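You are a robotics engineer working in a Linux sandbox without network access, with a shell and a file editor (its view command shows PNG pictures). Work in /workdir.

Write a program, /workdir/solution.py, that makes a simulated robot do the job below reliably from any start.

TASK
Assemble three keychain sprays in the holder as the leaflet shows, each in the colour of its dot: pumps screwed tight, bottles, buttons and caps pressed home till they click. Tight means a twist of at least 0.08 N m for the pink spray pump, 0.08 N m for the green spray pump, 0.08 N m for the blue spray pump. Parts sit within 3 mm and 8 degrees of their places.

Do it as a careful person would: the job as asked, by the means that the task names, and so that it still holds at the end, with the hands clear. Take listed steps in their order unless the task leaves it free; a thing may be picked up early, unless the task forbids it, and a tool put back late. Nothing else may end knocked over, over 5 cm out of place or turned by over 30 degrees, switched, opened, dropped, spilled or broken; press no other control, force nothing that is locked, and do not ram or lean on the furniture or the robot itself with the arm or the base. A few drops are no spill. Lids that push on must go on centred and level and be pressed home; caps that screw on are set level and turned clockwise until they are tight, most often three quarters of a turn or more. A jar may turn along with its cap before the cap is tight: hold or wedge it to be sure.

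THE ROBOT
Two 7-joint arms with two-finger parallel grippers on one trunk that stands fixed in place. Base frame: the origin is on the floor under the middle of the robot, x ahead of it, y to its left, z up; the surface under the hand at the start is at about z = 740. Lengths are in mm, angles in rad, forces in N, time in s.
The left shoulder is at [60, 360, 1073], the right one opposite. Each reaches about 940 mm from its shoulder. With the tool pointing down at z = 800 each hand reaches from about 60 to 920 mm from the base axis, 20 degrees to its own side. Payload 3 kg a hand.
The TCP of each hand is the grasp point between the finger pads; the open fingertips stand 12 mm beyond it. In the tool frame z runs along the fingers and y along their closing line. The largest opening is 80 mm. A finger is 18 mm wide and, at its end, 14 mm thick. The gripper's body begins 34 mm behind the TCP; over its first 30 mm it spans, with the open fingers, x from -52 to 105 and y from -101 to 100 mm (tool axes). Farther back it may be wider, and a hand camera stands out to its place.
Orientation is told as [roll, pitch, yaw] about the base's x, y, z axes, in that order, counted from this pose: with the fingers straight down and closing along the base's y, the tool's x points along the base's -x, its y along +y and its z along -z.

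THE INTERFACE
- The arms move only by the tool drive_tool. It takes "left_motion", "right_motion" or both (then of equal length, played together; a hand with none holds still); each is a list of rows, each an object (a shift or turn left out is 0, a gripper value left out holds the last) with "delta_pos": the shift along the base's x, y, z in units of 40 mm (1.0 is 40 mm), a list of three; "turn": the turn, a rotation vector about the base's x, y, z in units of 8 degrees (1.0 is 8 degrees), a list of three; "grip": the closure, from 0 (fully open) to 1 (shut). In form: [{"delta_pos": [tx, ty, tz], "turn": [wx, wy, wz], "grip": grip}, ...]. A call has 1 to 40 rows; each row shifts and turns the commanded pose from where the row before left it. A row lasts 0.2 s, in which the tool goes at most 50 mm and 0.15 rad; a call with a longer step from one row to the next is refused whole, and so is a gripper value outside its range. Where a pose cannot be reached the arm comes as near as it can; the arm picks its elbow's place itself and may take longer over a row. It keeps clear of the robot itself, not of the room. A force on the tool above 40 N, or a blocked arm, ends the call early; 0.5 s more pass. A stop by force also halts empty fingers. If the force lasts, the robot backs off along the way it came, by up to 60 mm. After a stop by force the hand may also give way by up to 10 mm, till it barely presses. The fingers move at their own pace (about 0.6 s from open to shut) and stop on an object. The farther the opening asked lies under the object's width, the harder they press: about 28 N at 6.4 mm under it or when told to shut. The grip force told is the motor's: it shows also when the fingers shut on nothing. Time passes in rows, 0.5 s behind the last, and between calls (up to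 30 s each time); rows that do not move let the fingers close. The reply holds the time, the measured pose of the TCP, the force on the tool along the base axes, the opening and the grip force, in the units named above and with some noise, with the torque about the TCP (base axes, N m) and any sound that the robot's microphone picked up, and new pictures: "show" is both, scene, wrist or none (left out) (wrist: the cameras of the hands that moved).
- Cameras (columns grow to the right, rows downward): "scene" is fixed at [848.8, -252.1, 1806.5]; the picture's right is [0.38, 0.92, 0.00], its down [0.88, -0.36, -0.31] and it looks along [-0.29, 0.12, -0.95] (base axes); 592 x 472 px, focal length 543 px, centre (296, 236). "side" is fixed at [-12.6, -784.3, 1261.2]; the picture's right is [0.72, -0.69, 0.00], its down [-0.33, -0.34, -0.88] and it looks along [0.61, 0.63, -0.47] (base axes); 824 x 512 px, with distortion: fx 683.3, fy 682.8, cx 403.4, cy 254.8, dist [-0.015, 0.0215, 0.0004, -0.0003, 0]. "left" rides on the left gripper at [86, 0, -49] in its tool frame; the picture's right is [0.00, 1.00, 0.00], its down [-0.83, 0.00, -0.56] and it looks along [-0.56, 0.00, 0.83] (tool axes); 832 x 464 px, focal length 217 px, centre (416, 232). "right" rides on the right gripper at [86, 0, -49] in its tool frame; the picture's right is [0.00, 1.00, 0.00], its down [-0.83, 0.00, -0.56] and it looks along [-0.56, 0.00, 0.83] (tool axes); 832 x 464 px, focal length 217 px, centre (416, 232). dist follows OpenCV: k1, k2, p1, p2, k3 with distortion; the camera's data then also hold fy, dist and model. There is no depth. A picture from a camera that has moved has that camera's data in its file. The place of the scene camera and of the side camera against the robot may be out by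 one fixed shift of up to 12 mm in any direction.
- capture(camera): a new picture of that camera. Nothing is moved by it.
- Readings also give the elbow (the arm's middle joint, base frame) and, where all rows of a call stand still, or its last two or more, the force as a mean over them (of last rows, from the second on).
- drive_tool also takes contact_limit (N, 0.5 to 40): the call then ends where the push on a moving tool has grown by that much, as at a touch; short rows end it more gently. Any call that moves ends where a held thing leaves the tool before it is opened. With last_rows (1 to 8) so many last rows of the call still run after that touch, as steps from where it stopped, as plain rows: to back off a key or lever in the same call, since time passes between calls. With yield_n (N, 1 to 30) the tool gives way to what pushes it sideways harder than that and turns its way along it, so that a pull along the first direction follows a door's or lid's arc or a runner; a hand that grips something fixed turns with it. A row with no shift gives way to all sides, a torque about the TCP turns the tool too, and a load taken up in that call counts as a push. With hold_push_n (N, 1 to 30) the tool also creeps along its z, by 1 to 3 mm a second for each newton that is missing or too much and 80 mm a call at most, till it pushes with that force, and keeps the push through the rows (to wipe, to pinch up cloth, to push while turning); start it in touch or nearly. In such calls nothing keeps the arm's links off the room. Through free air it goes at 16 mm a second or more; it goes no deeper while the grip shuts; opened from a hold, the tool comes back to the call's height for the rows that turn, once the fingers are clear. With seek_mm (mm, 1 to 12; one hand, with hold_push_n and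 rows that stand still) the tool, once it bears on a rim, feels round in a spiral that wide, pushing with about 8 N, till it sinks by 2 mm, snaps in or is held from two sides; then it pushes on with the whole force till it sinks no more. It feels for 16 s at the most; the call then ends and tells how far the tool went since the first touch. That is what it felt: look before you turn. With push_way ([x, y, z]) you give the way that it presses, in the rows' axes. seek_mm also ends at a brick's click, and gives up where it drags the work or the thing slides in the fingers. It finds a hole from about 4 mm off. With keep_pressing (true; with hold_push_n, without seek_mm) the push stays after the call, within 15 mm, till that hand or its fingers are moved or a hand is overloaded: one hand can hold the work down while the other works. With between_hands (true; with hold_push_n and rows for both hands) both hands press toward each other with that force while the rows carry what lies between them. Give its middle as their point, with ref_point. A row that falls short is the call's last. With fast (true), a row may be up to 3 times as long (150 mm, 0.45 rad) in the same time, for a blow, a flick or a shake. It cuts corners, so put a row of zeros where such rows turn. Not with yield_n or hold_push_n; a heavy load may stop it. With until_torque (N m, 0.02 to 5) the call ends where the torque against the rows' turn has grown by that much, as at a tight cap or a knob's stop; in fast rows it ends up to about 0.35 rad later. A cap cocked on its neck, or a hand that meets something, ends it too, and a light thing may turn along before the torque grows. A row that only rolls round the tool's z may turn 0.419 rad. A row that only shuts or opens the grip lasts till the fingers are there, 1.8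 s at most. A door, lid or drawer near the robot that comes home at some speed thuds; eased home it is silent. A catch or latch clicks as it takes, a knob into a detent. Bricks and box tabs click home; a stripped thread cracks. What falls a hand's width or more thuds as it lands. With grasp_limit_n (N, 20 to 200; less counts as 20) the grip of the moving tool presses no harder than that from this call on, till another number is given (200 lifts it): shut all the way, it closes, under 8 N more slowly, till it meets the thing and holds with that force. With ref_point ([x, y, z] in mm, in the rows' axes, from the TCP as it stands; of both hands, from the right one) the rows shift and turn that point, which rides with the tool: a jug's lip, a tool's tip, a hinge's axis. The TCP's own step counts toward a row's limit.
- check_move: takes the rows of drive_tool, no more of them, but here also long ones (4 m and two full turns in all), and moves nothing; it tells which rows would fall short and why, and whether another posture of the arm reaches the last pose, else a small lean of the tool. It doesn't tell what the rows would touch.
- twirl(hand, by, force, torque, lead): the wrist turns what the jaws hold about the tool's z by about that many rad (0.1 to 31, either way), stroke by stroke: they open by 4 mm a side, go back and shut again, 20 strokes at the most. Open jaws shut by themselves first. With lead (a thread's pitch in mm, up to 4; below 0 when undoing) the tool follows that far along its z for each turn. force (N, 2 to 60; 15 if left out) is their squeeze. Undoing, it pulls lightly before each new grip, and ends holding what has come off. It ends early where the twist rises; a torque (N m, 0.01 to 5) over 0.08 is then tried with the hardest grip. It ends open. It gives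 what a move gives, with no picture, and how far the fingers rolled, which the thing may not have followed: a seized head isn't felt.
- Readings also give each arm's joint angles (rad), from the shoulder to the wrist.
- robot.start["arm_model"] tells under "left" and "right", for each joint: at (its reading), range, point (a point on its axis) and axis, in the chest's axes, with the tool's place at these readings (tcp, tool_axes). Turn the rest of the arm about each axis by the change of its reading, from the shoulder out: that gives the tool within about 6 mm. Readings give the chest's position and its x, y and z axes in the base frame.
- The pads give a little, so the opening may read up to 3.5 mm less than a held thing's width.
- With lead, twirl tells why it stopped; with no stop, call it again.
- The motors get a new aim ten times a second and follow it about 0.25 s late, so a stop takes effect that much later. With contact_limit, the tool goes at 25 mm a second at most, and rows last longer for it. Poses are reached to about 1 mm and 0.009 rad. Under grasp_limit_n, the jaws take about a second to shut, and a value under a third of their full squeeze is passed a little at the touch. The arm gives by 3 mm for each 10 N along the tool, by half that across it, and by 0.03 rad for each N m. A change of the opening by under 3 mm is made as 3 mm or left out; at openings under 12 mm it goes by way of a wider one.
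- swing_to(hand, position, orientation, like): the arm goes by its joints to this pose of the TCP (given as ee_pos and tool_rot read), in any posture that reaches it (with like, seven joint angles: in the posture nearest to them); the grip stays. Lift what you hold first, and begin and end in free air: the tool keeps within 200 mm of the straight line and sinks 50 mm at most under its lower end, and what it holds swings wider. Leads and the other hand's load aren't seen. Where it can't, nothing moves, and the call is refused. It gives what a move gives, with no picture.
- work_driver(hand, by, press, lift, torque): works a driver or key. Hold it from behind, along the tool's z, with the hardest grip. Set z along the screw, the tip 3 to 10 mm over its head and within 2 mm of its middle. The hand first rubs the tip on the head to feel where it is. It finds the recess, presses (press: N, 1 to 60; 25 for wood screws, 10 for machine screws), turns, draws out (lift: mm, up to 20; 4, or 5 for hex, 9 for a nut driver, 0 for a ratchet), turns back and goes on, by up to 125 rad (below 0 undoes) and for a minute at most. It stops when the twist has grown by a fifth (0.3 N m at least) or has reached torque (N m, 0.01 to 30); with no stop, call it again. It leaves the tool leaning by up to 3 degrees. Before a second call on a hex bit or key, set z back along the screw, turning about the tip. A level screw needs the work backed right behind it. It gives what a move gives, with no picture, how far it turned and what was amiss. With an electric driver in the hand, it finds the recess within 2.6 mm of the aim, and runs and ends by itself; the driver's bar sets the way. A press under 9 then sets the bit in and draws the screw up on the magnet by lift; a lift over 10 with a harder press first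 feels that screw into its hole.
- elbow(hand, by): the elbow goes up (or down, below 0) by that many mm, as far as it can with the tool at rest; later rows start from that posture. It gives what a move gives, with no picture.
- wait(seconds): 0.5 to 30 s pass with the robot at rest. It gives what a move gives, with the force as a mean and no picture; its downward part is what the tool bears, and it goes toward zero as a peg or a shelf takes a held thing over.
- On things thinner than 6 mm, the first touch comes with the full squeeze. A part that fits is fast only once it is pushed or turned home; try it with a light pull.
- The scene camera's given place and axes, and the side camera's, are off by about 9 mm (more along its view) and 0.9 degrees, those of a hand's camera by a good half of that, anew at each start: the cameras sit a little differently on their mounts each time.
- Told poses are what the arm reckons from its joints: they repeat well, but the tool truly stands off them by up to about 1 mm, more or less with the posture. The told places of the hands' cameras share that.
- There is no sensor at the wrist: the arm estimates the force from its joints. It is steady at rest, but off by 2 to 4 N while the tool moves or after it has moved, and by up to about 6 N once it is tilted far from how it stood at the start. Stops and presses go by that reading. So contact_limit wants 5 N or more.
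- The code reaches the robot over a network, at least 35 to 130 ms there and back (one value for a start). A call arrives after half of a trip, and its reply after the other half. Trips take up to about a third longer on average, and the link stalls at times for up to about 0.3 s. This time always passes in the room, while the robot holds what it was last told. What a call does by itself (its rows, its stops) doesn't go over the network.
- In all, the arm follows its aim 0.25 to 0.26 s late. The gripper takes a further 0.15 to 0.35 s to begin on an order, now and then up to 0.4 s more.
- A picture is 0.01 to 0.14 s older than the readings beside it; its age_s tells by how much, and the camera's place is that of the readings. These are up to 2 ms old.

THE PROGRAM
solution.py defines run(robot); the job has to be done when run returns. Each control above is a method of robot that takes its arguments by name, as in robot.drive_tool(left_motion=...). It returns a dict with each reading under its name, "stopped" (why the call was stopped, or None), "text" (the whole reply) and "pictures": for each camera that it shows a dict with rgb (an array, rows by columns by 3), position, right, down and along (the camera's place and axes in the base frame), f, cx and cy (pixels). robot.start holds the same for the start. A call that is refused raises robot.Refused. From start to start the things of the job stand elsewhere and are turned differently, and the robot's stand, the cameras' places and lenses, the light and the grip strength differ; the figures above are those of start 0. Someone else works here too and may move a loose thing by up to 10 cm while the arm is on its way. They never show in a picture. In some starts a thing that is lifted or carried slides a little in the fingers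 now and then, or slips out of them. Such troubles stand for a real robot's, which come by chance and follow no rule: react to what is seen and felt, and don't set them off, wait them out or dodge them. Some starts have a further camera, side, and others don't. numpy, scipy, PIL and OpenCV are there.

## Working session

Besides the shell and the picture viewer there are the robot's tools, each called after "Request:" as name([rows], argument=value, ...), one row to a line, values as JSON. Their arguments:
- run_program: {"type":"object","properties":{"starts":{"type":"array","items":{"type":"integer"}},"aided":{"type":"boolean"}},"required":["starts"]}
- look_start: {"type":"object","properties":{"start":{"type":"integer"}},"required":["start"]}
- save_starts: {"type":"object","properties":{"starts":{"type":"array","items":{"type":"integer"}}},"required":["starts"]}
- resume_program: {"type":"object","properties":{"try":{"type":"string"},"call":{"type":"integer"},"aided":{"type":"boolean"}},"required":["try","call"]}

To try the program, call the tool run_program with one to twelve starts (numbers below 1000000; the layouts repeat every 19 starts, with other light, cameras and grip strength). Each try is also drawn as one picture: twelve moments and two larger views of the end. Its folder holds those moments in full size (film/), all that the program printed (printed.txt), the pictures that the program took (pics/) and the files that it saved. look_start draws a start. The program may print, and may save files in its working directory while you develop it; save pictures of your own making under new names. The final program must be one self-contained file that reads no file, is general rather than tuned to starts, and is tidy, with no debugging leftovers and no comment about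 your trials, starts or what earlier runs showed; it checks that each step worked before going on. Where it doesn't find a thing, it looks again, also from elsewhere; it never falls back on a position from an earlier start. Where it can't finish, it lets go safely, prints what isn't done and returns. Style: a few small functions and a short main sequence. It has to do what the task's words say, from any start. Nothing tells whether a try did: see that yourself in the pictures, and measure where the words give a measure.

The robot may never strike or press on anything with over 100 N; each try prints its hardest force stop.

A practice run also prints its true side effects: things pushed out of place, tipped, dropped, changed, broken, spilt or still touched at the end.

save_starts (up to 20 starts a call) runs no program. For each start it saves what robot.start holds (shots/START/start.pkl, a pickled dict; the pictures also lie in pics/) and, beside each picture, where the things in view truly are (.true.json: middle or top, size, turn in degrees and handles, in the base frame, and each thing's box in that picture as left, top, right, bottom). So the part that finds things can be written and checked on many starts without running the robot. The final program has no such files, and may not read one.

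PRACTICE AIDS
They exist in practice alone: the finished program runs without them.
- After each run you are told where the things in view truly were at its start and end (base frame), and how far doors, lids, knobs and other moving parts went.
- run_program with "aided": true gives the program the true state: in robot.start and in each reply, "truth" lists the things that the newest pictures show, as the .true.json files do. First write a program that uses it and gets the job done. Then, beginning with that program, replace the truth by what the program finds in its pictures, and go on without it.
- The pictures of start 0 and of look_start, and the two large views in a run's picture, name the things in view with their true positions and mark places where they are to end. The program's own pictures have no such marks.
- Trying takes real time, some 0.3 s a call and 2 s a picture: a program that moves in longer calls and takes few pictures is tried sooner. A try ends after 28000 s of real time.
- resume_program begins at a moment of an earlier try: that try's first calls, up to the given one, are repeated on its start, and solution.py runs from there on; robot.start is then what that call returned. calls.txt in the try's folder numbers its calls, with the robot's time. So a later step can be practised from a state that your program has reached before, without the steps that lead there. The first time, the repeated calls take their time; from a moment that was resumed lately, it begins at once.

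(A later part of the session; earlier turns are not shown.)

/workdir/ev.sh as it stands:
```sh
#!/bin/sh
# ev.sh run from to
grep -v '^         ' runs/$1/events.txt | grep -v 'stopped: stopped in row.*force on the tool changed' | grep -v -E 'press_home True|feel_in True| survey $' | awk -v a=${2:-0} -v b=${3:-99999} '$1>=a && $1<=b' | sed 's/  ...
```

Request:
run_program(starts=[97,98,99,100,101,103,104,106,107,108,111,112], aided=false)

```text
start 97: the program ran to its end; ended at 1272 s after 800 calls; force stops 0; side effects: none; picture: runs/018_start97/film.png
truly, at the start (base frame, mm): pink bottle bumper middle [667.0, 210.0, 759.0], turned -160.0 degrees; pink key ring collar middle [543.0, 301.0, 762.0], turned -180.0 degrees; green bottle bumper middle [628.0, 371.0, 756.0], turned 85.0 degrees; green key ring collar middle [543.0, 161.0, 762.0], turned -180.0 degrees; blue bottle bumper middle [468.0, 42.0, 757.0], turned -170.0 degrees; blue key ring collar middle [543.0, 231.0, 762.0], turned -180.0 degrees; pink mini bottle middle [725.0, -63.0, 765.0], turned -176.0 degrees; pink spray pump middle [665.0, -508.0, 751.0], turned 125.0 degrees; pink spray button middle [775.0, -402.0, 746.0], turned -128.0 degrees; pink dust cap middle [656.0, -280.0, 760.0], turned -43.0 degrees; green mini bottle middle [617.0, 300.0, 765.0], turned -173.0 degrees; green spray pump middle [739.0, -450.0, 752.0], turned 164.0 degrees; green spray button middle [668.0, -218.0, 754.0], turned 13.0 degrees; green dust cap middle [531.0, -455.0, 752.0], turned -161.0 degrees; blue mini bottle middle [745.0, 172.0, 765.0], turned 167.0 degrees; blue spray pump middle [498.0, -175.0, 760.0], turned -56.0 degrees
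truly, at the end (base frame, mm): pink bottle bumper middle [641.0, 36.0, 769.0], turned -90.0 degrees; pink key ring collar middle [628.0, 36.0, 830.0], turned 180.0 degrees; green bottle bumper middle [641.0, -43.0, 769.0], turned 90.0 degrees; green key ring collar middle [629.0, -44.0, 830.0], turned -180.0 degrees; blue bottle bumper middle [641.0, -123.0, 769.0], turned -179.0 degrees; blue key ring collar middle [628.0, -123.0, 829.0], turned -179.0 degrees; pink mini bottle middle [641.0, 36.0, 802.0], turned -90.0 degrees; pink spray pump middle [641.0, 36.0, 814.0], turned 107.0 degrees; pink spray button middle [641.0, 36.0, 861.0], turned -89.0 degrees; pink dust cap middle [641.0, 36.0, 860.0], turned -42.0 degrees; green mini bottle middle [641.0, -43.0, 802.0], turned -180.0 degrees; green spray pump middle [641.0, -43.0, 814.0], turned -86.0 degrees; green spray button middle [641.0, -43.0, 861.0], turned -93.0 degrees; green dust cap middle [641.0, -43.0, 860.0], turned -161.0 degrees; blue mini bottle middle [641.0, -123.0, 802.0], turned -179.0 degrees; blue spray pump middle [641.0, -123.0, 814.0], turned -87.0 degrees
calls 800 t 1272.0

start 98: the program ran to its end; ended at 1248 s after 773 calls; force stops 0; side effects: none; picture: runs/018_start98/film.png
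truly, at the start (base frame, mm): pink bottle bumper middle [489.0, 89.0, 759.0], turned 56.0 degrees; pink key ring collar middle [493.0, 401.0, 762.0], turned 180.0 degrees; green bottle bumper middle [616.0, 413.0, 759.0], turned -76.0 degrees; green key ring collar middle [493.0, 261.0, 762.0], turned -180.0 degrees; blue bottle bumper middle [713.0, 391.0, 759.0], turned -139.0 degrees; blue key ring collar middle [493.0, 331.0, 762.0], turned 180.0 degrees; pink mini bottle middle [706.0, 208.0, 765.0], turned -90.0 degrees; pink spray pump middle [468.0, -100.0, 760.0], turned 40.0 degrees; pink spray button middle [522.0, -246.0, 754.0], turned 99.0 degrees; pink dust cap middle [526.0, -122.0, 760.0], turned 78.0 degrees; green mini bottle middle [438.0, 264.0, 765.0], turned -73.0 degrees; green spray pump middle [701.0, 58.0, 760.0], turned 110.0 degrees; green spray button middle [570.0, -102.0, 754.0], turned -165.0 degrees; green dust cap middle [432.0, 74.0, 760.0], turned -27.0 degrees; blue mini bottle middle [646.0, 257.0, 765.0], turned 102.0 degrees; blue spray pump middle [605.0, -354.0, 752.0], turned 115.0 degrees
truly, at the end (base frame, mm): pink bottle bumper middle [591.0, 136.0, 769.0], turned 91.0 degrees; pink key ring collar middle [578.0, 135.0, 829.0], turned -178.0 degrees; green bottle bumper middle [591.0, 55.0, 769.0], turned -90.0 degrees; green key ring collar middle [578.0, 56.0, 829.0], turned 179.0 degrees; blue bottle bumper middle [591.0, -24.0, 769.0], turned -89.0 degrees; blue key ring collar middle [578.0, -24.0, 830.0], turned -178.0 degrees; pink mini bottle middle [591.0, 136.0, 802.0], turned 92.0 degrees; pink spray pump middle [591.0, 136.0, 814.0], turned -81.0 degrees; pink spray button middle [591.0, 136.0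, 861.0], turned -87.0 degrees; pink dust cap middle [591.0, 136.0, 860.0], turned 76.0 degrees; green mini bottle middle [591.0, 55.0, 802.0], turned 180.0 degrees; green spray pump middle [591.0, 55.0, 814.0], turned -73.0 degrees; green spray button middle [591.0, 55.0, 861.0], turned -90.0 degrees; green dust cap middle [591.0, 55.0, 860.0], turned -27.0 degrees; blue mini bottle middle [591.0, -24.0, 802.0], turned -179.0 degrees; blue spray pump middle [591.0, -24.0, 814.0], turned -72.0 degrees
calls 773 t 1247.7

start 99: the program ran to its end; ended at 1707 s after 1059 calls; force stops 0; side effects: none; picture: runs/018_start99/film.png
truly, at the start (base frame, mm): pink bottle bumper middle [464.0, 511.0, 758.0], turned -178.0 degrees; pink key ring collar middle [443.0, 451.0, 762.0], turned 180.0 degrees; green bottle bumper middle [630.0, 373.0, 759.0], turned -89.0 degrees; green key ring collar middle [443.0, 311.0, 762.0], turned -180.0 degrees; blue bottle bumper middle [640.0, 293.0, 759.0], turned -100.0 degrees; blue key ring collar middle [443.0, 381.0, 762.0], turned 180.0 degrees; pink mini bottle middle [358.0, 404.0, 761.0], turned -180.0 degrees; pink spray pump middle [634.0, -297.0, 760.0], turned 74.0 degrees; pink spray button middle [376.0, 31.0, 754.0], turned -47.0 degrees; pink dust cap middle [468.0, -321.0, 751.0], turned -10.0 degrees; green mini bottle middle [403.0, 497.0, 765.0], turned -39.0 degrees; green spray pump middle [428.0, -127.0, 760.0], turned 154.0 degrees; green spray button middle [639.0, -31.0, 754.0], turned 52.0 degrees; green dust cap middle [528.0, -129.0, 760.0], turned -40.0 degrees; blue mini bottle middle [617.0, 220.0, 765.0], turned -116.0 degrees; blue spray pump middle [465.0, -2.0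, 764.0], turned 161.0 degrees
truly, at the end (base frame, mm): pink bottle bumper middle [541.0, 186.0, 769.0], turned 180.0 degrees; pink key ring collar middle [529.0, 186.0, 830.0], turned 179.0 degrees; green bottle bumper middle [533.0, 106.0, 785.0], turned -90.0 degrees; green key ring collar middle [529.0, 106.0, 807.0], turned -180.0 degrees; blue bottle bumper middle [542.0, 26.0, 769.0], turned -90.0 degrees; blue key ring collar middle [529.0, 26.0, 830.0], turned 180.0 degrees; pink mini bottle middle [541.0, 186.0, 802.0], turned 89.0 degrees; pink spray pump middle [636.0, -293.0, 759.0], turned 68.0 degrees; pink spray button middle [376.0, 31.0, 754.0], turned -47.0 degrees; pink dust cap middle [468.0, -321.0, 751.0], turned -10.0 degrees; green mini bottle middle [499.0, 106.0, 785.0], turned -180.0 degrees; green spray pump middle [426.0, -126.0, 760.0], turned 156.0 degrees; green spray button middle [487.0, -208.0, 754.0], turned 52.0 degrees; green dust cap middle [528.0, -129.0, 760.0], turned -40.0 degrees; blue mini bottle middle [542.0, 26.0, 802.0], turned 180.0 degrees; blue spray pump middle [465.0, -4.0, 764.0], turned -145.0 degrees
Trouble: the fingers missed the green bottle
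Trouble: the green collar is not on its seat
Trouble: the green collar was not found
Trouble: the green collar was not found
Trouble: the green collar was not found
Trouble: the green collar was not found
Trouble: the green collar was not found
Trouble: the green collar was not found
Trouble: the green collar was not found
Trouble: the green collar was not found
Trouble: the green collar was not found
Trouble: the green collar was not found
Trouble: the green collar was not found
Trouble: the green collar was not found
Trouble: the green collar was not found
Trouble: the green collar was not found
Trouble: the green collar was not found
Trouble: the green collar was not found
Trouble: the green collar was not found
Trouble: the green collar was not found
Not done: green collar, pink pump, green pump, blue pump, pink button, green button, blue button, pink cap, green cap, blue cap
calls 1059 t 1706.6

start 100: the program ran to its end; ended at 1716 s after 1043 calls; force stops 0; side effects: none; picture: runs/018_start100/film.png
truly, at the start (base frame, mm): pink bottle bumper middle [628.0, 72.0, 759.0], turned 20.0 degrees; pink key ring collar middle [443.0, 351.0, 762.0], turned -180.0 degrees; green bottle bumper middle [423.0, 79.0, 759.0], turned 52.0 degrees; green key ring collar middle [443.0, 211.0, 762.0], turned -180.0 degrees; blue bottle bumper middle [614.0, -42.0, 759.0], turned -107.0 degrees; blue key ring collar middle [443.0, 281.0, 762.0], turned -180.0 degrees; pink mini bottle middle [409.0, 144.0, 765.0], turned -65.0 degrees; pink spray pump middle [497.0, -277.0, 758.0], turned 0.0 degrees; pink spray button middle [447.0, -71.0, 754.0], turned -26.0 degrees; pink dust cap middle [449.0, -137.0, 760.0], turned 41.0 degrees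; green mini bottle middle [639.0, 159.0, 765.0], turned 11.0 degrees; green spray pump middle [567.0, -173.0, 760.0], turned -88.0 degrees; green spray button middle [448.0, -281.0, 754.0], turned -137.0 degrees; green dust cap middle [498.0, -175.0, 760.0], turned -179.0 degrees; blue mini bottle middle [504.0, 194.0, 765.0], turned -164.0 degrees; blue spray pump middle [399.0, -77.0, 760.0], turned -144.0 degrees
truly, at the end (base frame, mm): pink bottle bumper middle [464.0, -105.0, 759.0], turned 86.0 degrees; pink key ring collar middle [529.0, 86.0, 767.0], turned 178.0 degrees; green bottle bumper middle [542.0, 6.0, 769.0], turned 90.0 degrees; green key ring collar middle [530.0, 7.0, 830.0], turned 180.0 degrees; blue bottle bumper middle [542.0, -74.0, 769.0], turned -180.0 degrees; blue key ring collar middle [529.0, -73.0, 830.0], turned 179.0 degrees; pink mini bottle middle [464.0, -105.0, 792.0], turned 86.0 degrees; pink spray pump middle [497.0, -288.0, 759.0], turned -80.0 degrees; pink spray button middle [447.0, -71.0, 754.0], turned -26.0 degrees; pink dust cap middle [449.0, -137.0, 760.0], turned 41.0 degrees; green mini bottle middle [542.0, 6.0, 802.0], turned 180.0 degrees; green spray pump middle [415.0, -206.0, 760.0], turned 97.0 degrees; green spray button middle [448.0, -281.0, 754.0], turned -137.0 degrees; green dust cap middle [498.0, -175.0, 760.0], turned -179.0 degrees; blue mini bottle middle [542.0, -74.0, 802.0], turned -180.0 degrees; blue spray pump middle [400.0, -79.0, 760.0], turned -60.0 degrees
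Trouble: the pink collar is not on its seat
Trouble: the pink collar was not found
Trouble: the pink collar is not where it was
Trouble: the pink collar is not where it was
Trouble: the pink collar was not found
Trouble: the pink button is not where it was
Trouble: the pink collar is not where it was
Trouble: the pink collar was not found
Trouble: the pink collar is not where it was
Trouble: the fingers missed the pink collar
Trouble: the pink collar was not found
Trouble: the pink collar is not where it was
Trouble: the pink collar is not where it was
Trouble: the pink collar was not found
Trouble: the pink collar is not where it was
Trouble: the pink button is not where it was
Trouble: the pink collar was not found
Trouble: the pink collar is not where it was
Trouble: the pink collar has been moved
Trouble: the pink collar was not found
Not done: pink collar, pink pump, green pump, blue pump, pink button, green button, blue button, pink cap, green cap, blue cap
calls 1043 t 1716.2

start 101: the program ran to its end; ended at 1236 s after 746 calls; force stops 0; side effects: none; picture: runs/018_start101/film.png
truly, at the start (base frame, mm): pink bottle bumper middle [556.0, -6.0, 759.0], turned 37.0 degrees; pink key ring collar middle [543.0, 301.0, 762.0], turned -180.0 degrees; green bottle bumper middle [640.0, 197.0, 759.0], turned -64.0 degrees; green key ring collar middle [543.0, 161.0, 762.0], turned -180.0 degrees; blue bottle bumper middle [710.0, 49.0, 759.0], turned 171.0 degrees; blue key ring collar middle [543.0, 231.0, 762.0], turned -180.0 degrees; pink mini bottle middle [664.0, 310.0, 765.0], turned -29.0 degrees; pink spray pump middle [473.0, -258.0, 751.0], turned -154.0 degrees; pink spray button middle [754.0, -147.0, 754.0],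 turned 137.0 degrees; pink dust cap middle [482.0, 53.0, 760.0], turned 77.0 degrees; green mini bottle middle [745.0, -24.0, 765.0], turned -176.0 degrees; green spray pump middle [664.0, -216.0, 760.0], turned -167.0 degrees; green spray button middle [496.0, -122.0, 754.0], turned -62.0 degrees; green dust cap middle [559.0, -206.0, 760.0], turned 72.0 degrees; blue mini bottle middle [736.0, 330.0, 765.0], turned 64.0 degrees; blue spray pump middle [508.0, -408.0, 760.0], turned 32.0 degrees
truly, at the end (base frame, mm): pink bottle bumper middle [631.0, 39.0, 769.0], turned 1.0 degrees; pink key ring collar middle [618.0, 39.0, 830.0], turned -177.0 degrees; green bottle bumper middle [633.0, -40.0, 769.0], turned 2.0 degrees; green key ring collar middle [621.0, -41.0, 830.0], turned -178.0 degrees; blue bottle bumper middle [634.0, -120.0, 769.0], turned -179.0 degrees; blue key ring collar middle [621.0, -121.0, 830.0], turned -179.0 degrees; pink mini bottle middle [631.0, 39.0, 802.0], turned 91.0 degrees; pink spray pump middle [631.0, 39.0, 814.0], turned -148.0 degrees; pink spray button middle [631.0, 39.0, 861.0], turned -89.0 degrees; pink dust cap middle [631.0, 39.0, 860.0], turned 79.0 degrees; green mini bottle middle [633.0, -40.0, 802.0], turned -178.0 degrees; green spray pump middle [633.0, -40.0, 814.0], turned -92.0 degrees; green spray button middle [633.0, -40.0, 861.0], turned -89.0 degrees; green dust cap middle [633.0, -40.0, 860.0], turned 74.0 degrees; blue mini bottle middle [633.0, -120.0, 802.0], turned -179.0 degrees; blue spray pump middle [633.0, -120.0, 814.0], turned -88.0 degrees
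calls 746 t 1236.0

start 103: the program ran to its end; ended at 1255 s after 762 calls; force stops 1, the hardest at 40 N; side effects: none; picture: runs/018_start103/film.png
truly, at the start (base frame, mm): pink bottle bumper middle [727.0, 143.0, 759.0], turned 105.0 degrees; pink key ring collar middle [543.0, 301.0, 762.0], turned -180.0 degrees; green bottle bumper middle [689.0, 270.0, 759.0], turned -15.0 degrees; green key ring collar middle [543.0, 161.0, 762.0], turned -180.0 degrees; blue bottle bumper middle [739.0, -120.0, 759.0], turned 155.0 degrees; blue key ring collar middle [543.0, 231.0, 762.0], turned -180.0 degrees; pink mini bottle middle [478.0, 104.0, 765.0], turned 177.0 degrees; pink spray pump middle [630.0, -436.0, 760.0], turned -85.0 degrees; pink spray button middle [540.0, -195.0, 754.0], turned -9.0 degrees; pink dust cap middle [744.0, -172.0, 760.0], turned 5.0 degrees; green mini bottle middle [482.0, 323.0, 765.0], turned -164.0 degrees; green spray pump middle [549.0, -49.0, 760.0], turned 101.0 degrees; green spray button middle [554.0, -268.0, 754.0], turned 94.0 degrees; green dust cap middle [562.0, -401.0, 760.0], turned 30.0 degrees; blue mini bottle middle [804.0, 304.0, 757.0], turned -17.0 degrees; blue spray pump middle [459.0, -273.0, 751.0], turned -171.0 degrees
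truly, at the end (base frame, mm): pink bottle bumper middle [641.0, 36.0, 769.0], turned -179.0 degrees; pink key ring collar middle [629.0, 36.0, 830.0], turned -179.0 degrees; green bottle bumper middle [642.0, -43.0, 769.0], turned 0.0 degrees; green key ring collar middle [631.0, -42.0, 830.0], turned 179.0 degrees; blue bottle bumper middle [642.0, -124.0, 769.0], turned 90.0 degrees; blue key ring collar middle [630.0, -124.0, 830.0], turned -179.0 degrees; pink mini bottle middle [641.0, 36.0, 802.0], turned 91.0 degrees; pink spray pump middle [641.0, 36.0, 814.0], turned -89.0 degrees; pink spray button middle [641.0, 36.0, 861.0], turned -87.0 degrees; pink dust cap middle [641.0, 36.0, 860.0], turned 6.0 degrees; green mini bottle middle [642.0, -43.0, 802.0], turned -180.0 degrees; green spray pump middle [642.0, -43.0, 814.0], turned -94.0 degrees; green spray button middle [642.0, -43.0, 861.0], turned -86.0 degrees; green dust cap middle [642.0, -43.0, 860.0], turned 30.0 degrees; blue mini bottle middle [642.0, -124.0, 802.0], turned -90.0 degrees; blue spray pump middle [642.0, -124.0, 814.0], turned 40.0 degrees
calls 762 t 1254.8

start 104: the program ran to its end; ended at 1349 s after 829 calls; force stops 0; side effects: none; picture: runs/018_start104/film.png
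truly, at the start (base frame, mm): pink bottle bumper middle [476.0, 415.0, 757.0], turned -174.0 degrees; pink key ring collar middle [493.0, 351.0, 762.0], turned -180.0 degrees; green bottle bumper middle [676.0, 267.0, 759.0], turned -84.0 degrees; green key ring collar middle [493.0, 211.0, 762.0], turned -180.0 degrees; blue bottle bumper middle [657.0, 184.0, 759.0], turned -37.0 degrees; blue key ring collar middle [493.0, 281.0, 762.0], turned -180.0 degrees; pink mini bottle middle [452.0, -31.0, 765.0], turned -137.0 degrees; pink spray pump middle [707.0, -102.0, 760.0], turned 75.0 degrees; pink spray button middle [651.0, -60.0, 754.0], turned 175.0 degrees; pink dust cap middle [443.0, -341.0, 760.0], turned -54.0 degrees; green mini bottle middle [666.0, 35.0, 765.0], turned 32.0 degrees; green spray pump middle [706.0, -34.0, 763.0], turned -172.0 degrees; green spray button middle [541.0, -366.0, 754.0], turned 175.0 degrees; green dust cap middle [662.0, -123.0, 760.0], turned -98.0 degrees; blue mini bottle middle [458.0, 99.0, 765.0], turned 51.0 degrees; blue spray pump middle [362.0, -149.0, 752.0], turned 23.0 degrees
truly, at the end (base frame, mm): pink bottle bumper middle [590.0, 86.0, 769.0], turned -179.0 degrees; pink key ring collar middle [577.0, 87.0, 829.0], turned -179.0 degrees; green bottle bumper middle [591.0, 7.0, 769.0], turned -90.0 degrees; green key ring collar middle [579.0, 6.0, 830.0], turned -180.0 degrees; blue bottle bumper middle [591.0, -73.0, 769.0], turned 0.0 degrees; blue key ring collar middle [579.0, -73.0, 830.0], turned 178.0 degrees; pink mini bottle middle [590.0, 86.0, 802.0], turned -89.0 degrees; pink spray pump middle [590.0, 86.0, 814.0], turned -90.0 degrees; pink spray button middle [590.0, 86.0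, 861.0], turned -90.0 degrees; pink dust cap middle [590.0, 86.0, 860.0], turned -65.0 degrees; green mini bottle middle [591.0, 7.0, 802.0], turned -180.0 degrees; green spray pump middle [591.0, 7.0, 814.0], turned -87.0 degrees; green spray button middle [591.0, 7.0, 861.0], turned -90.0 degrees; green dust cap middle [591.0, 7.0, 860.0], turned -98.0 degrees; blue mini bottle middle [591.0, -73.0, 802.0], turned 179.0 degrees; blue spray pump middle [591.0, -73.0, 814.0], turned 88.0 degrees
Trouble: the pink cap slipped out of the hand
calls 829 t 1348.9

start 106: the program ran to its end; ended at 1276 s after 771 calls; force stops 0; side effects: none; picture: runs/018_start106/film.png
truly, at the start (base frame, mm): pink bottle bumper middle [771.0, 453.0, 759.0], turned -17.0 degrees; pink key ring collar middle [593.0, 401.0, 762.0], turned 180.0 degrees; green bottle bumper middle [567.0, 137.0, 759.0], turned -7.0 degrees; green key ring collar middle [593.0, 261.0, 762.0], turned -180.0 degrees; blue bottle bumper middle [811.0, 352.0, 759.0], turned -63.0 degrees; blue key ring collar middle [593.0, 331.0, 762.0], turned -180.0 degrees; pink mini bottle middle [526.0, 242.0, 765.0], turned 179.0 degrees; pink spray pump middle [485.0, -307.0, 751.0], turned -161.0 degrees; pink spray button middle [626.0, 33.0, 754.0], turned -36.0 degrees; pink dust cap middle [595.0, 67.0, 760.0], turned 8.0 degrees; green mini bottle middle [746.0, 271.0, 765.0], turned -157.0 degrees; green spray pump middle [714.0, -402.0, 751.0], turned -138.0 degrees; green spray button middle [813.0, -117.0, 754.0], turned -57.0 degrees; green dust cap middle [557.0, -133.0, 760.0], turned -117.0 degrees; blue mini bottle middle [773.0, 90.0, 765.0], turned 144.0 degrees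; blue spray pump middle [636.0, -163.0, 760.0], turned 152.0 degrees
truly, at the end (base frame, mm): pink bottle bumper middle [691.0, 136.0, 769.0], turned 1.0 degrees; pink key ring collar middle [678.0, 136.0, 829.0], turned -179.0 degrees; green bottle bumper middle [691.0, 56.0, 769.0], turned 0.0 degrees; green key ring collar middle [679.0, 56.0, 830.0], turned 180.0 degrees; blue bottle bumper middle [691.0, -24.0, 769.0], turned -90.0 degrees; blue key ring collar middle [680.0, -24.0, 830.0], turned -179.0 degrees; pink mini bottle middle [691.0, 136.0, 802.0], turned 91.0 degrees; pink spray pump middle [691.0, 136.0, 814.0], turned 35.0 degrees; pink spray button middle [691.0, 136.0, 861.0], turned -89.0 degrees; pink dust cap middle [691.0, 136.0, 860.0], turned 7.0 degrees; green mini bottle middle [691.0, 56.0, 802.0], turned -180.0 degrees; green spray pump middle [691.0, 56.0, 814.0], turned 149.0 degrees; green spray button middle [691.0, 56.0, 861.0], turned -89.0 degrees; green dust cap middle [691.0, 56.0, 860.0], turned -117.0 degrees; blue mini bottle middle [691.0, -24.0, 802.0], turned 180.0 degrees; blue spray pump middle [691.0, -24.0, 814.0], turned -92.0 degrees
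calls 771 t 1276.0

start 107: the program ran to its end; ended at 1244 s after 767 calls; force stops 0; side effects: none; picture: runs/018_start107/film.png
truly, at the start (base frame, mm): pink bottle bumper middle [547.0, 420.0, 756.0], turned 95.0 degrees; pink key ring collar middle [543.0, 351.0, 762.0], turned -180.0 degrees; green bottle bumper middle [552.0, 120.0, 759.0], turned -33.0 degrees; green key ring collar middle [543.0, 211.0, 762.0], turned -180.0 degrees; blue bottle bumper middle [719.0, -14.0, 759.0], turned 79.0 degrees; blue key ring collar middle [543.0, 281.0, 762.0], turned -180.0 degrees; pink mini bottle middle [710.0, 276.0, 765.0], turned -49.0 degrees; pink spray pump middle [652.0, -419.0, 751.0], turned -92.0 degrees; pink spray button middle [451.0, -375.0, 746.0], turned -138.0 degrees; pink dust cap middle [485.0, 84.0, 760.0], turned -44.0 degrees; green mini bottle middle [620.0, 366.0, 765.0], turned -51.0 degrees; green spray pump middle [560.0, 36.0, 760.0], turned 138.0 degrees; green spray button middle [665.0, -160.0, 754.0], turned -126.0 degrees; green dust cap middle [567.0, -235.0, 760.0], turned -84.0 degrees; blue mini bottle middle [774.0, 382.0, 763.0], turned 0.0 degrees; blue spray pump middle [599.0, -151.0, 760.0], turned 102.0 degrees
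truly, at the end (base frame, mm): pink bottle bumper middle [641.0, 87.0, 769.0], turned 90.0 degrees; pink key ring collar middle [629.0, 86.0, 830.0], turned -180.0 degrees; green bottle bumper middle [641.0, 7.0, 769.0], turned 0.0 degrees; green key ring collar middle [629.0, 7.0, 830.0], turned 179.0 degrees; blue bottle bumper middle [641.0, -74.0, 769.0], turned -1.0 degrees; blue key ring collar middle [628.0, -74.0, 829.0], turned 179.0 degrees; pink mini bottle middle [641.0, 87.0, 802.0], turned 90.0 degrees; pink spray pump middle [641.0, 87.0, 814.0], turned 32.0 degrees; pink spray button middle [641.0, 87.0, 861.0], turned -89.0 degrees; pink dust cap middle [641.0, 87.0, 860.0], turned -43.0 degrees; green mini bottle middle [641.0, 7.0, 802.0], turned -180.0 degrees; green spray pump middle [641.0, 7.0, 814.0], turned 91.0 degrees; green spray button middle [641.0, 7.0, 861.0], turned -89.0 degrees; green dust cap middle [641.0, 7.0, 860.0], turned -84.0 degrees; blue mini bottle middle [641.0, -74.0, 802.0], turned 179.0 degrees; blue spray pump middle [641.0, -74.0, 814.0], turned -98.0 degrees
calls 767 t 1244.3

start 108: the program ran to its end; ended at 1234 s after 734 calls; force stops 0; side effects: none; picture: runs/018_start108/film.png
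truly, at the start (base frame, mm): pink bottle bumper middle [622.0, 389.0, 759.0], turned -158.0 degrees; pink key ring collar middle [443.0, 351.0, 762.0], turned -180.0 degrees; green bottle bumper middle [583.0, 276.0, 759.0], turned 15.0 degrees; green key ring collar middle [443.0, 211.0, 762.0], turned -180.0 degrees; blue bottle bumper middle [642.0, 115.0, 759.0], turned -13.0 degrees; blue key ring collar middle [443.0, 281.0, 762.0], turned -180.0 degrees; pink mini bottle middle [658.0, 23.0, 765.0], turned 22.0 degrees; pink spray pump middle [387.0, -152.0, 760.0], turned 151.0 degrees; pink spray button middle [585.0, -198.0, 754.0], turned 144.0 degrees; pink dust cap middle [493.0, -304.0, 760.0], turned -19.0 degrees; green mini bottle middle [368.0, 316.0, 764.0], turned -180.0 degrees; green spray pump middle [394.0, -398.0, 760.0], turned -167.0 degrees; green spray button middle [565.0, -367.0, 754.0], turned -95.0 degrees; green dust cap middle [625.0, -123.0, 760.0], turned 151.0 degrees; blue mini bottle middle [511.0, 224.0, 765.0], turned -102.0 degrees; blue spray pump middle [521.0, -388.0, 760.0], turned -140.0 degrees
truly, at the end (base frame, mm): pink bottle bumper middle [541.0, 87.0, 769.0], turned -89.0 degrees; pink key ring collar middle [529.0, 86.0, 830.0], turned -179.0 degrees; green bottle bumper middle [541.0, 7.0, 769.0], turned 1.0 degrees; green key ring collar middle [528.0, 6.0, 829.0], turned -180.0 degrees; blue bottle bumper middle [541.0, -73.0, 769.0], turned 0.0 degrees; blue key ring collar middle [530.0, -75.0, 830.0], turned -173.0 degrees; pink mini bottle middle [541.0, 87.0, 802.0], turned 91.0 degrees; pink spray pump middle [541.0, 87.0, 814.0], turned -91.0 degrees; pink spray button middle [541.0, 87.0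, 861.0], turned -92.0 degrees; pink dust cap middle [541.0, 87.0, 860.0], turned -22.0 degrees; green mini bottle middle [541.0, 7.0, 802.0], turned -179.0 degrees; green spray pump middle [541.0, 7.0, 814.0], turned -106.0 degrees; green spray button middle [541.0, 7.0, 861.0], turned -90.0 degrees; green dust cap middle [541.0, 7.0, 860.0], turned 151.0 degrees; blue mini bottle middle [541.0, -73.0, 802.0], turned -180.0 degrees; blue spray pump middle [541.0, -73.0, 814.0], turned 9.0 degrees
Trouble: the blue button has been moved
calls 734 t 1233.5

start 111: the program ran to its end; ended at 1388 s after 843 calls; force stops 0; side effects: none; picture: runs/018_start111/film.png
truly, at the start (base frame, mm): pink bottle bumper middle [428.0, 488.0, 759.0], turned 172.0 degrees; pink key ring collar middle [493.0, 451.0, 762.0], turned -180.0 degrees; green bottle bumper middle [421.0, 270.0, 758.0], turned -129.0 degrees; green key ring collar middle [493.0, 311.0, 762.0], turned -180.0 degrees; blue bottle bumper middle [692.0, 190.0, 759.0], turned -4.0 degrees; blue key ring collar middle [493.0, 381.0, 762.0], turned -180.0 degrees; pink mini bottle middle [669.0, 30.0, 765.0], turned 166.0 degrees; pink spray pump middle [577.0, -120.0, 760.0], turned 52.0 degrees; pink spray button middle [457.0, -183.0, 754.0], turned 120.0 degrees; pink dust cap middle [457.0, 146.0, 760.0], turned -87.0 degrees; green mini bottle middle [480.0, 503.0, 765.0], turned 85.0 degrees; green spray pump middle [618.0, -266.0, 760.0], turned 146.0 degrees; green spray button middle [722.0, -82.0, 747.0], turned -88.0 degrees; green dust cap middle [665.0, -291.0, 760.0], turned -146.0 degrees; blue mini bottle middle [458.0, 200.0, 765.0], turned 142.0 degrees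; blue spray pump middle [456.0, -49.0, 760.0], turned 127.0 degrees
truly, at the end (base frame, mm): pink bottle bumper middle [591.0, 186.0, 769.0], turned -179.0 degrees; pink key ring collar middle [579.0, 186.0, 830.0], turned -180.0 degrees; green bottle bumper middle [591.0, 106.0, 769.0], turned -90.0 degrees; green key ring collar middle [579.0, 107.0, 830.0], turned -178.0 degrees; blue bottle bumper middle [591.0, 26.0, 769.0], turned 1.0 degrees; blue key ring collar middle [578.0, 25.0, 829.0], turned -178.0 degrees; pink mini bottle middle [591.0, 186.0, 802.0], turned 91.0 degrees; pink spray pump middle [591.0, 186.0, 815.0], turned -79.0 degrees; pink spray button middle [591.0, 186.0, 861.0], turned -94.0 degrees; pink dust cap middle [591.0, 186.0, 860.0], turned -88.0 degrees; green mini bottle middle [591.0, 106.0, 802.0], turned 180.0 degrees; green spray pump middle [591.0, 106.0, 814.0], turned -93.0 degrees; green spray button middle [591.0, 106.0, 861.0], turned -89.0 degrees; green dust cap middle [591.0, 106.0, 860.0], turned -114.0 degrees; blue mini bottle middle [591.0, 26.0, 802.0], turned -179.0 degrees; blue spray pump middle [591.0, 26.0, 814.0], turned -90.0 degrees
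calls 843 t 1388.2

start 112: the program ran to its end; ended at 1392 s after 784 calls; force stops 1, the hardest at 40 N; side effects: spray boot green on the floor; picture: runs/018_start112/film.png
truly, at the start (base frame, mm): pink bottle bumper middle [823.0, 265.0, 757.0], turned 174.0 degrees; pink key ring collar middle [593.0, 351.0, 762.0], turned -180.0 degrees; green bottle bumper middle [520.0, 176.0, 758.0], turned 123.0 degrees; green key ring collar middle [593.0, 211.0, 762.0], turned -180.0 degrees; blue bottle bumper middle [515.0, 279.0, 757.0], turned 109.0 degrees; blue key ring collar middle [593.0, 281.0, 762.0], turned -180.0 degrees; pink mini bottle middle [675.0, 191.0, 765.0], turned -32.0 degrees; pink spray pump middle [561.0, -82.0, 760.0], turned 92.0 degrees; pink spray button middle [592.0, -235.0, 754.0], turned -87.0 degrees; pink dust cap middle [638.0, -234.0, 760.0], turned 6.0 degrees; green mini bottle middle [725.0, 338.0, 765.0], turned 73.0 degrees; green spray pump middle [761.0, 121.0, 760.0], turned 160.0 degrees; green spray button middle [776.0, -157.0, 754.0], turned -177.0 degrees; green dust cap middle [749.0, -12.0, 760.0], turned 165.0 degrees; blue mini bottle middle [835.0, 341.0, 761.0], turned 0.0 degrees; blue spray pump middle [740.0, -324.0, 760.0], turned -175.0 degrees
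truly, at the end (base frame, mm): pink bottle bumper middle [633.0, 114.0, 769.0], turned 172.0 degrees; pink key ring collar middle [575.0, 390.0, 762.0], turned 172.0 degrees; green bottle bumper middle [405.0, 221.0, 20.0], turned 149.0 degrees; green key ring collar middle [555.0, 251.0, 762.0], turned 172.0 degrees; blue bottle bumper middle [610.0, -45.0, 769.0], turned 81.0 degrees; blue key ring collar middle [565.0, 320.0, 762.0], turned 172.0 degrees; pink mini bottle middle [633.0, 219.0, 765.0], turned -44.0 degrees; pink spray pump middle [480.0, -32.0, 760.0], turned 84.0 degrees; pink spray button middle [488.0, -189.0, 754.0], turned -95.0 degrees; pink dust cap middle [534.0, -195.0, 760.0], turned -3.0 degrees; green mini bottle middle [703.0, 358.0, 765.0], turned 71.0 degrees; green spray pump middle [707.0, 139.0, 759.0], turned 144.0 degrees; green spray button middle [682.0, -137.0, 754.0], turned 174.0 degrees; green dust cap middle [677.0, 8.0, 760.0], turned 156.0 degrees; blue mini bottle middle [832.0, 343.0, 757.0], turned 60.0 degrees; blue spray pump middle [695.0, -414.0, 752.0], turned -14.0 degrees
Trouble: the fingers missed the blue pump
Trouble: there is no room to put the blue pump down
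Trouble: the blue pump slipped out of the hand
Trouble: the green bumper was not found
Trouble: the green bumper was not found
Trouble: the green bumper was not found
Trouble: the green bumper was not found
Trouble: the green bumper was not found
Trouble: the green bumper was not found
Trouble: the green bumper was not found
Trouble: the green bumper was not found
Trouble: the green bumper was not found
Trouble: the green bumper was not found
Trouble: the green bumper was not found
Trouble: the green bumper was not found
Trouble: the green bumper was not found
Trouble: the green bumper was not found
Trouble: the green bumper was not found
Trouble: the green bumper was not found
Trouble: the green bumper was not found
Trouble: the green bumper was not found
Not done: green bumper, pink bottle, green bottle, blue bottle, pink collar, green collar, blue collar, pink pump, green pump, blue pump, pink button, green button, blue button, pink cap, green cap, blue cap
calls 784 t 1392.3
```

```bash
cd /workdir && export OMP_NUM_THREADS=1 OPENBLAS_NUM_THREADS=1 && ./ev.sh 018_start112 0 200 | head -50
```

```text
 40 75 inspect pink bumper left 
 51 92 take pink bumper left move cost 3.7 w 48.4 
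 56 101 lower pink bumper over 1.2 F [2.7 -0.3 4.0] 
 58 103 set_down left 
 65 117 inspect blue pump right 
 74 132 TROUBLE the fingers missed the blue pump
 116 201 inspect blue pump right 
 128 221 take blue pump right move cost 6.1 w 1.2 
 128 221 TROUBLE the right arm has no free way
 128 221 TROUBLE the right arm has no free way
 128 221 TROUBLE the right arm has no free way
 128 221 TROUBLE the right arm has no free way
 128 221 TROUBLE the right arm has no free way
 128 221 TROUBLE the right arm has no free way
 128 221 TROUBLE the right arm has no free way
 128 221 TROUBLE the right arm has no free way
 128 221 TROUBLE the right arm has no free way
 128 221 TROUBLE the right arm has no free way
 128 221 TROUBLE the right arm has no free way
 128 221 TROUBLE the right arm has no free way
 128 221 TROUBLE the right arm has no free way
 128 221 TROUBLE the right arm has no free way
 128 221 TROUBLE the right arm has no free way
 128 221 TROUBLE the right arm has no free way
 128 221 TROUBLE the right arm has no free way
 128 221 TROUBLE the right arm has no free way
 128 221 TROUBLE the right arm has no free way
 128 221 TROUBLE the right arm has no free way
 128 221 TROUBLE the right arm has no free way
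 128 221 TROUBLE the right arm has no free way
 128 221 TROUBLE the right arm has no free way
 128 221 TROUBLE the right arm has no free way
 128 221 TROUBLE the right arm has no free way
 128 221 TROUBLE the right arm has no free way
 128 221 TROUBLE the right arm has no free way
 128 221 TROUBLE the right arm has no free way
 128 221 TROUBLE the right arm has no free way
 128 221 TROUBLE the right arm has no free way
 128 221 TROUBLE the right arm has no free way
 128 221 TROUBLE the right arm has no free way
 128 221 TROUBLE the right arm has no free way
 128 221 TROUBLE the right arm has no free way
 128 221 TROUBLE the right arm has no free way
 128 221 TROUBLE the right arm has no free way
 128 221 TROUBLE the right arm has no free way
 128 221 TROUBLE the right arm has no free way
 128 221 TROUBLE the right arm has no free way
 128 221 TROUBLE the right arm has no free way
 128 221 TROUBLE the right arm has no free way
 128 221 TROUBLE the right arm has no free way
```

View /workdir/runs/018_start112/film.png

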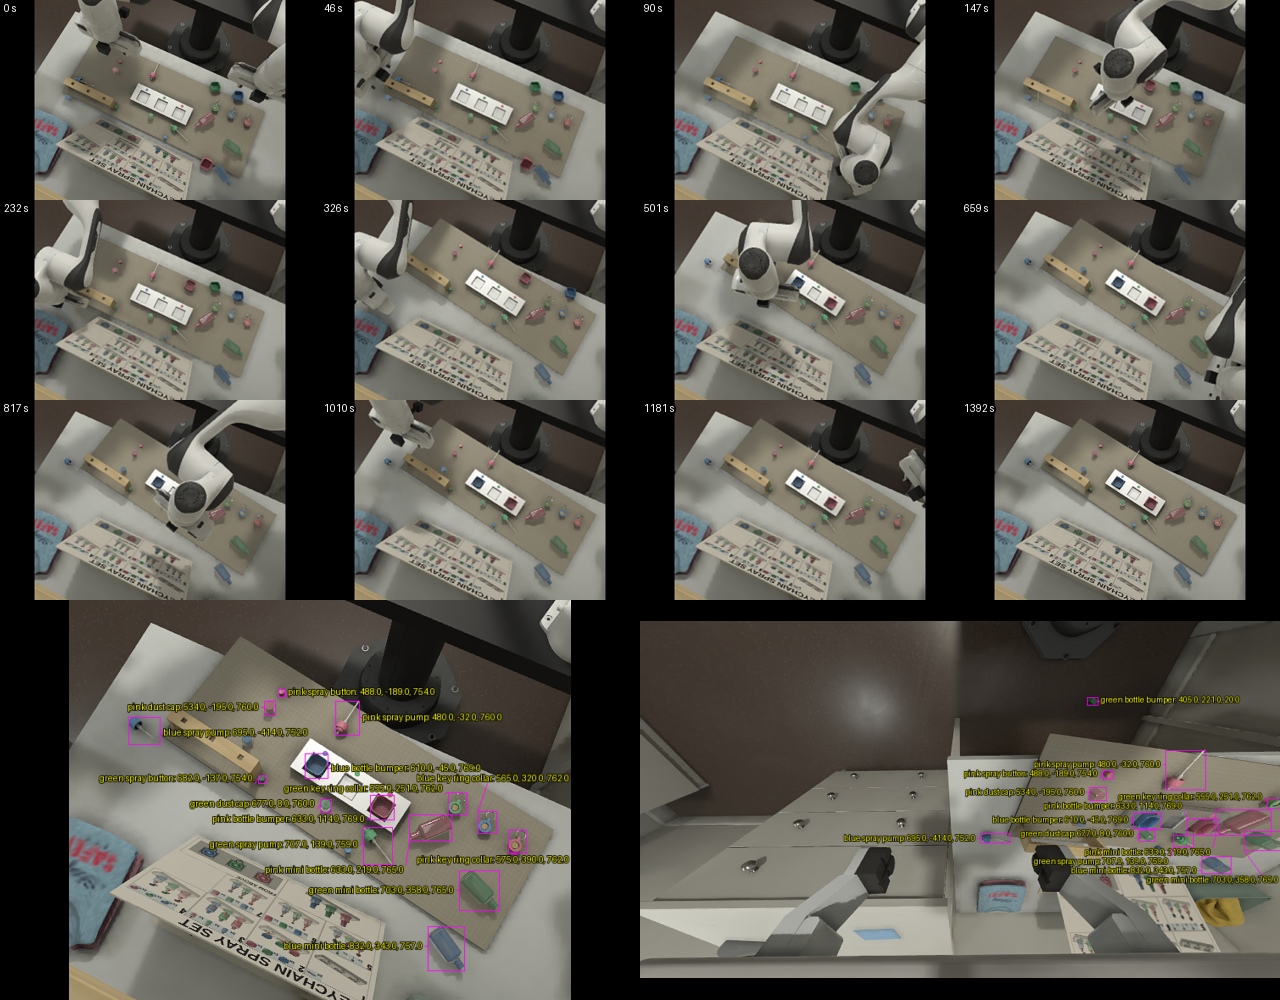

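```bash
cd /workdir && export OMP_NUM_THREADS=1 OPENBLAS_NUM_THREADS=1 && ./ev.sh 018_start112 0 260 | uniq -c | tail -22; python cl.py 018_start112 66 76 | cut -c1-130; echo; python cl.py 018_start112 117 146 | cut -c1-130; grep -h "blue pump" runs/018_start112/events.txt | head -3; grep -h "blue pump" runs/015_start74/events.txt | head -12 | cut -c1-130
```

```text
      1  128 221 TROUBLE there is no room to put the blue pump down
      1  133 238 heard: thud
      1  133 238 stopped: stopped (right hand): the held thing left the tool; the commanded pose
      1  133 240 TROUBLE the blue pump slipped out of the hand
      1  172 311 inspect blue cap right 
      1  182 324 take blue cap right move cost 0.3 w 21.6 
      1  187 331 stopped: stopped in row 2 (right hand): the force on the tool passed its limit 
      1  188 334 lower blue cap over 23.6 F [-1.3 1.1 1.3] 
      1  190 336 set_down right 
      1  198 350 inspect pink bumper left 
      1  198 350 orient pink bumper True views 2 
      1  206 360 take pink bumper left fit cost 0.2 w 38.8 
      1  208 361 measure_hold pink bumper left slide 0.9 d(tool) [0.0 0.0 0.0] [0.0 0.0 0.0] 
      1  211 366 lower pink bumper over 0.4 F [1.0 -0.3 0.6] 
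      1  214 368 fit_part DONE pink bumper 
      1  220 377 inspect blue bumper left 
      1  220 377 orient blue bumper True views 2 
      1  229 390 take blue bumper left fit cost 0.4 w 38.8 
      1  232 393 measure_hold blue bumper left slide 0.7 d(tool) [0.0 0.0 0.0] [0.0 0.0 0.0] 
      1  235 398 lower blue bumper over 1.0 F [-0.2 0.6 -0.7] 
      1  238 400 fit_part DONE blue bumper 
      1  238 400 TROUBLE the green bumper was not found
66 drive r 1r grip 64 grasp_l=200 -> [734 -392 810.7] [-0 -0 80] F[-1 1 1] w64.0
67 swing r to [734 -393 877] [-0 -0 80] -> [733.6 -393 876.9] [-0 -0 80] F[-0 -1 0] w64.0
68 swing r to [730 -376 875] [-3 3 133] -> [729.7 -376.7 875.3] [-3 3 133] F[-1 0 -0] w64.0
69 swing r to [724 -354 877] [0 8 -173] -> [724.4 -354.1 877.1] [0 8 -173] F[-0 -1 0] w64.0
70 swing r to [724 -353 810] [0 8 -173] -> [724.2 -352.8 810 ] [0 8 -173] F[-0 0 1] w64.0
71 capture right
72 drive r 1r [1.6 -0 -11.9] -> [725.8 -352.5 797.9] [1 8 -173] F[-1 -0 0] w64.0
73 drive r 7r [4.7 -0 -32.5] contact=7 -> [731 -353 766] [0 8 -173] F[-2 -0 1] w64.0
74 drive r 1r grip 0 grasp_l=200 -> [730.6 -353 765.5] [0 8 -173] F[-2 -0 0] w0.0
75 drive r 1r grip 14 grasp_l=200 -> [730.6 -352.9 765.5] [0 8 -173] F[-2 -0 0] w14.0
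76 drive r 5r [-8.4 -0.9 59.4] -> [721.9 -354.2 825 ] [0 8 -173] F[-0 0 -1] w14.0

117 drive r 1r grip 65 grasp_l=200 -> [802.5 -353.7 812.7] [-0 -0 160] F[0 2 1] w64.8
118 swing r to [803 -355 877] [-0 -0 160] -> [802.1 -355.4 877.1] [0 -0 160] F[-0 1 0] w64.8
119 swing r to [823 -347 876] [6 2 81] -> [823.2 -347.7 876.4] [6 2 81] F[-2 0 -1] w64.8
120 swing r to [819 -338 877] [-2 12 1] -> [819.3 -337.7 877 ] [-2 12 1] F[-2 1 1] w64.8
121 swing r to [819 -337 811] [-2 12 1] -> [818.9 -336.9 811.7] [-2 12 1] F[-1 1 1] w64.8
122 capture right
123 drive r 1r [-3.2 0.2 -12.6] -> [814.9 -336.7 798.4] [-2 12 2] F[-2 1 1] w64.8
124 drive r 7r [-6.2 -1.3 -31.5] contact=7 -> [809.2 -338.2 767.3] [-2 12 2] F[-1 0 2] w64.8
125 drive r 1r grip 0 grasp_l=200 -> [809.3 -338.1 766.3] [-2 12 2] F[-1 0 1] w1.2
126 drive r 3r [6.9 1.5 34.7] -> [815.9 -336.1 801.9] [-2 12 2] F[-2 0 -1] w1.2
127 drive r 6r [70.3 -0.5 -0.9] -> [818.7 -336.3 801.2] [-2 12 2] F[-2 1 0] w1.2
128 drive r 6r [67.5 -0.3 49.8] -> [818.8 -336.3 801.2] [-2 12 2] F[-2 1 -0] w1.2
129 drive r 6r [12.7 2.6 58.6] -> [820.3 -336.7 809.5] [-2 12 2] F[-5 0 -5] w1.2
130 swing r to [820 -338 877] [-2 12 2] -> [819.3 -336.2 869.8] [-2 13 2] F[-2 3 -15] w1.6
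131 swing r to [799 -342 885] [-1 8 49] -> [799.4 -345.4 884.1] [-2 8 48] F[2 -4 -13] w2.0
132 swing r to [701 -324 887] [-3 8 99] -> [700.5 -327.3 885.8] [-3 9 99] F[2 -4 -12] w1.6
133 swing r to [535 -297 877] [-2 12 152] -> [670.1 -318.9 892.7] [-4 10 111] F[-1 1 -1] w0.0 STOPheard: thud
134 swing r to [554 -458 996] [-5 5 55] -> [555.2 -457.3 995.5] [-5 4 55] F[-0 1 0] w0.0
135 swing r to [400 -513 1040] [0 -0 0] -> [399.6 -513.1 1039.4] [-0 -0 0] F[1 1 -0] w0.0
136 swing l to [586 246 963] [-0 -0 -0] -> [586.9 245.6 962.7] [-0 0 0] F[1 -0 0] w80.0
137 capture left
138 swing l to [606 -24 963] [-0 -0 -0] -> [606.2 -25.2 962.9] [-0 0 -0] F[1 0 -0] w80.0
139 capture left
140 swing l to [667 -67 963] [0 -0 65] -> [666.7 -66.8 963 ] [0 -0 65] F[1 -0 -0] w80.0
141 capture left
142 swing l to [710 36 955] [-0 1 -15] -> [709.7 36.4 954.4] [-0 1 -15] F[0 0 -1] w80.0
143 swing l to [734 134 955] [-1 -0 -97] -> [733.8 134 955 ] [-1 -0 -97] F[2 1 -1] w80.0
144 swing l to [744 225 963] [0 -0 180] -> [744.5 225.6 962.8] [-0 -0 -180] F[1 0 -1] w80.0
145 capture left
146 swing l to [778 320 963] [0 -0 -85] -> [777.5 319.4 962.7] [-0 -0 -85] F[1 -0 0] w80.0
         blue pump [742 -348 759] 
  65    117 inspect blue pump right  
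  74    132 TROUBLE the fingers missed the blue pump
         blue pump [742 -349 759] err [1.2 0.2 -0.8] tilt 90/90
  65    110 inspect blue pump right share 0.85 err [-0.0 -0.5 0.2] tilt 90/90 
  74    124 TROUBLE the fingers missed the blue pump
         blue pump [762 -340 760] err [-0.7 0.3 -0.2] tilt 90/90
 116    192 inspect blue pump right share 0.82 err [0.0 -0.1 0.2] tilt 90/90 
 127    207 take blue pump right move cost 2.9 w 1.6 
 131    214 lower blue pump over -0.5 F [-0.9 -0.5 0.7] 
 580    953 inspect blue pump right share 0.82 err [-0.1 -0.6 1.2] tilt 90/87 
 589    966 take blue pump right pass cost 2.2 w 1.3 
 596    976 measure_hold blue pump right share 0.45 d(tool) [-1.4 -0.1 -1.9] [-0.0 0.9 0.0] err [0.3 -1.8 -2.2] tilt 44/42 
 604    988 hand_over blue pump to left w 23.4 
 613   1002 measure_hold blue pump left share 0.54 d(tool) [1.4 -0.1 -0.2] [0.0 -0.1 -0.0] err [1.0 -0.1 -3.4] tilt 0/1 
```

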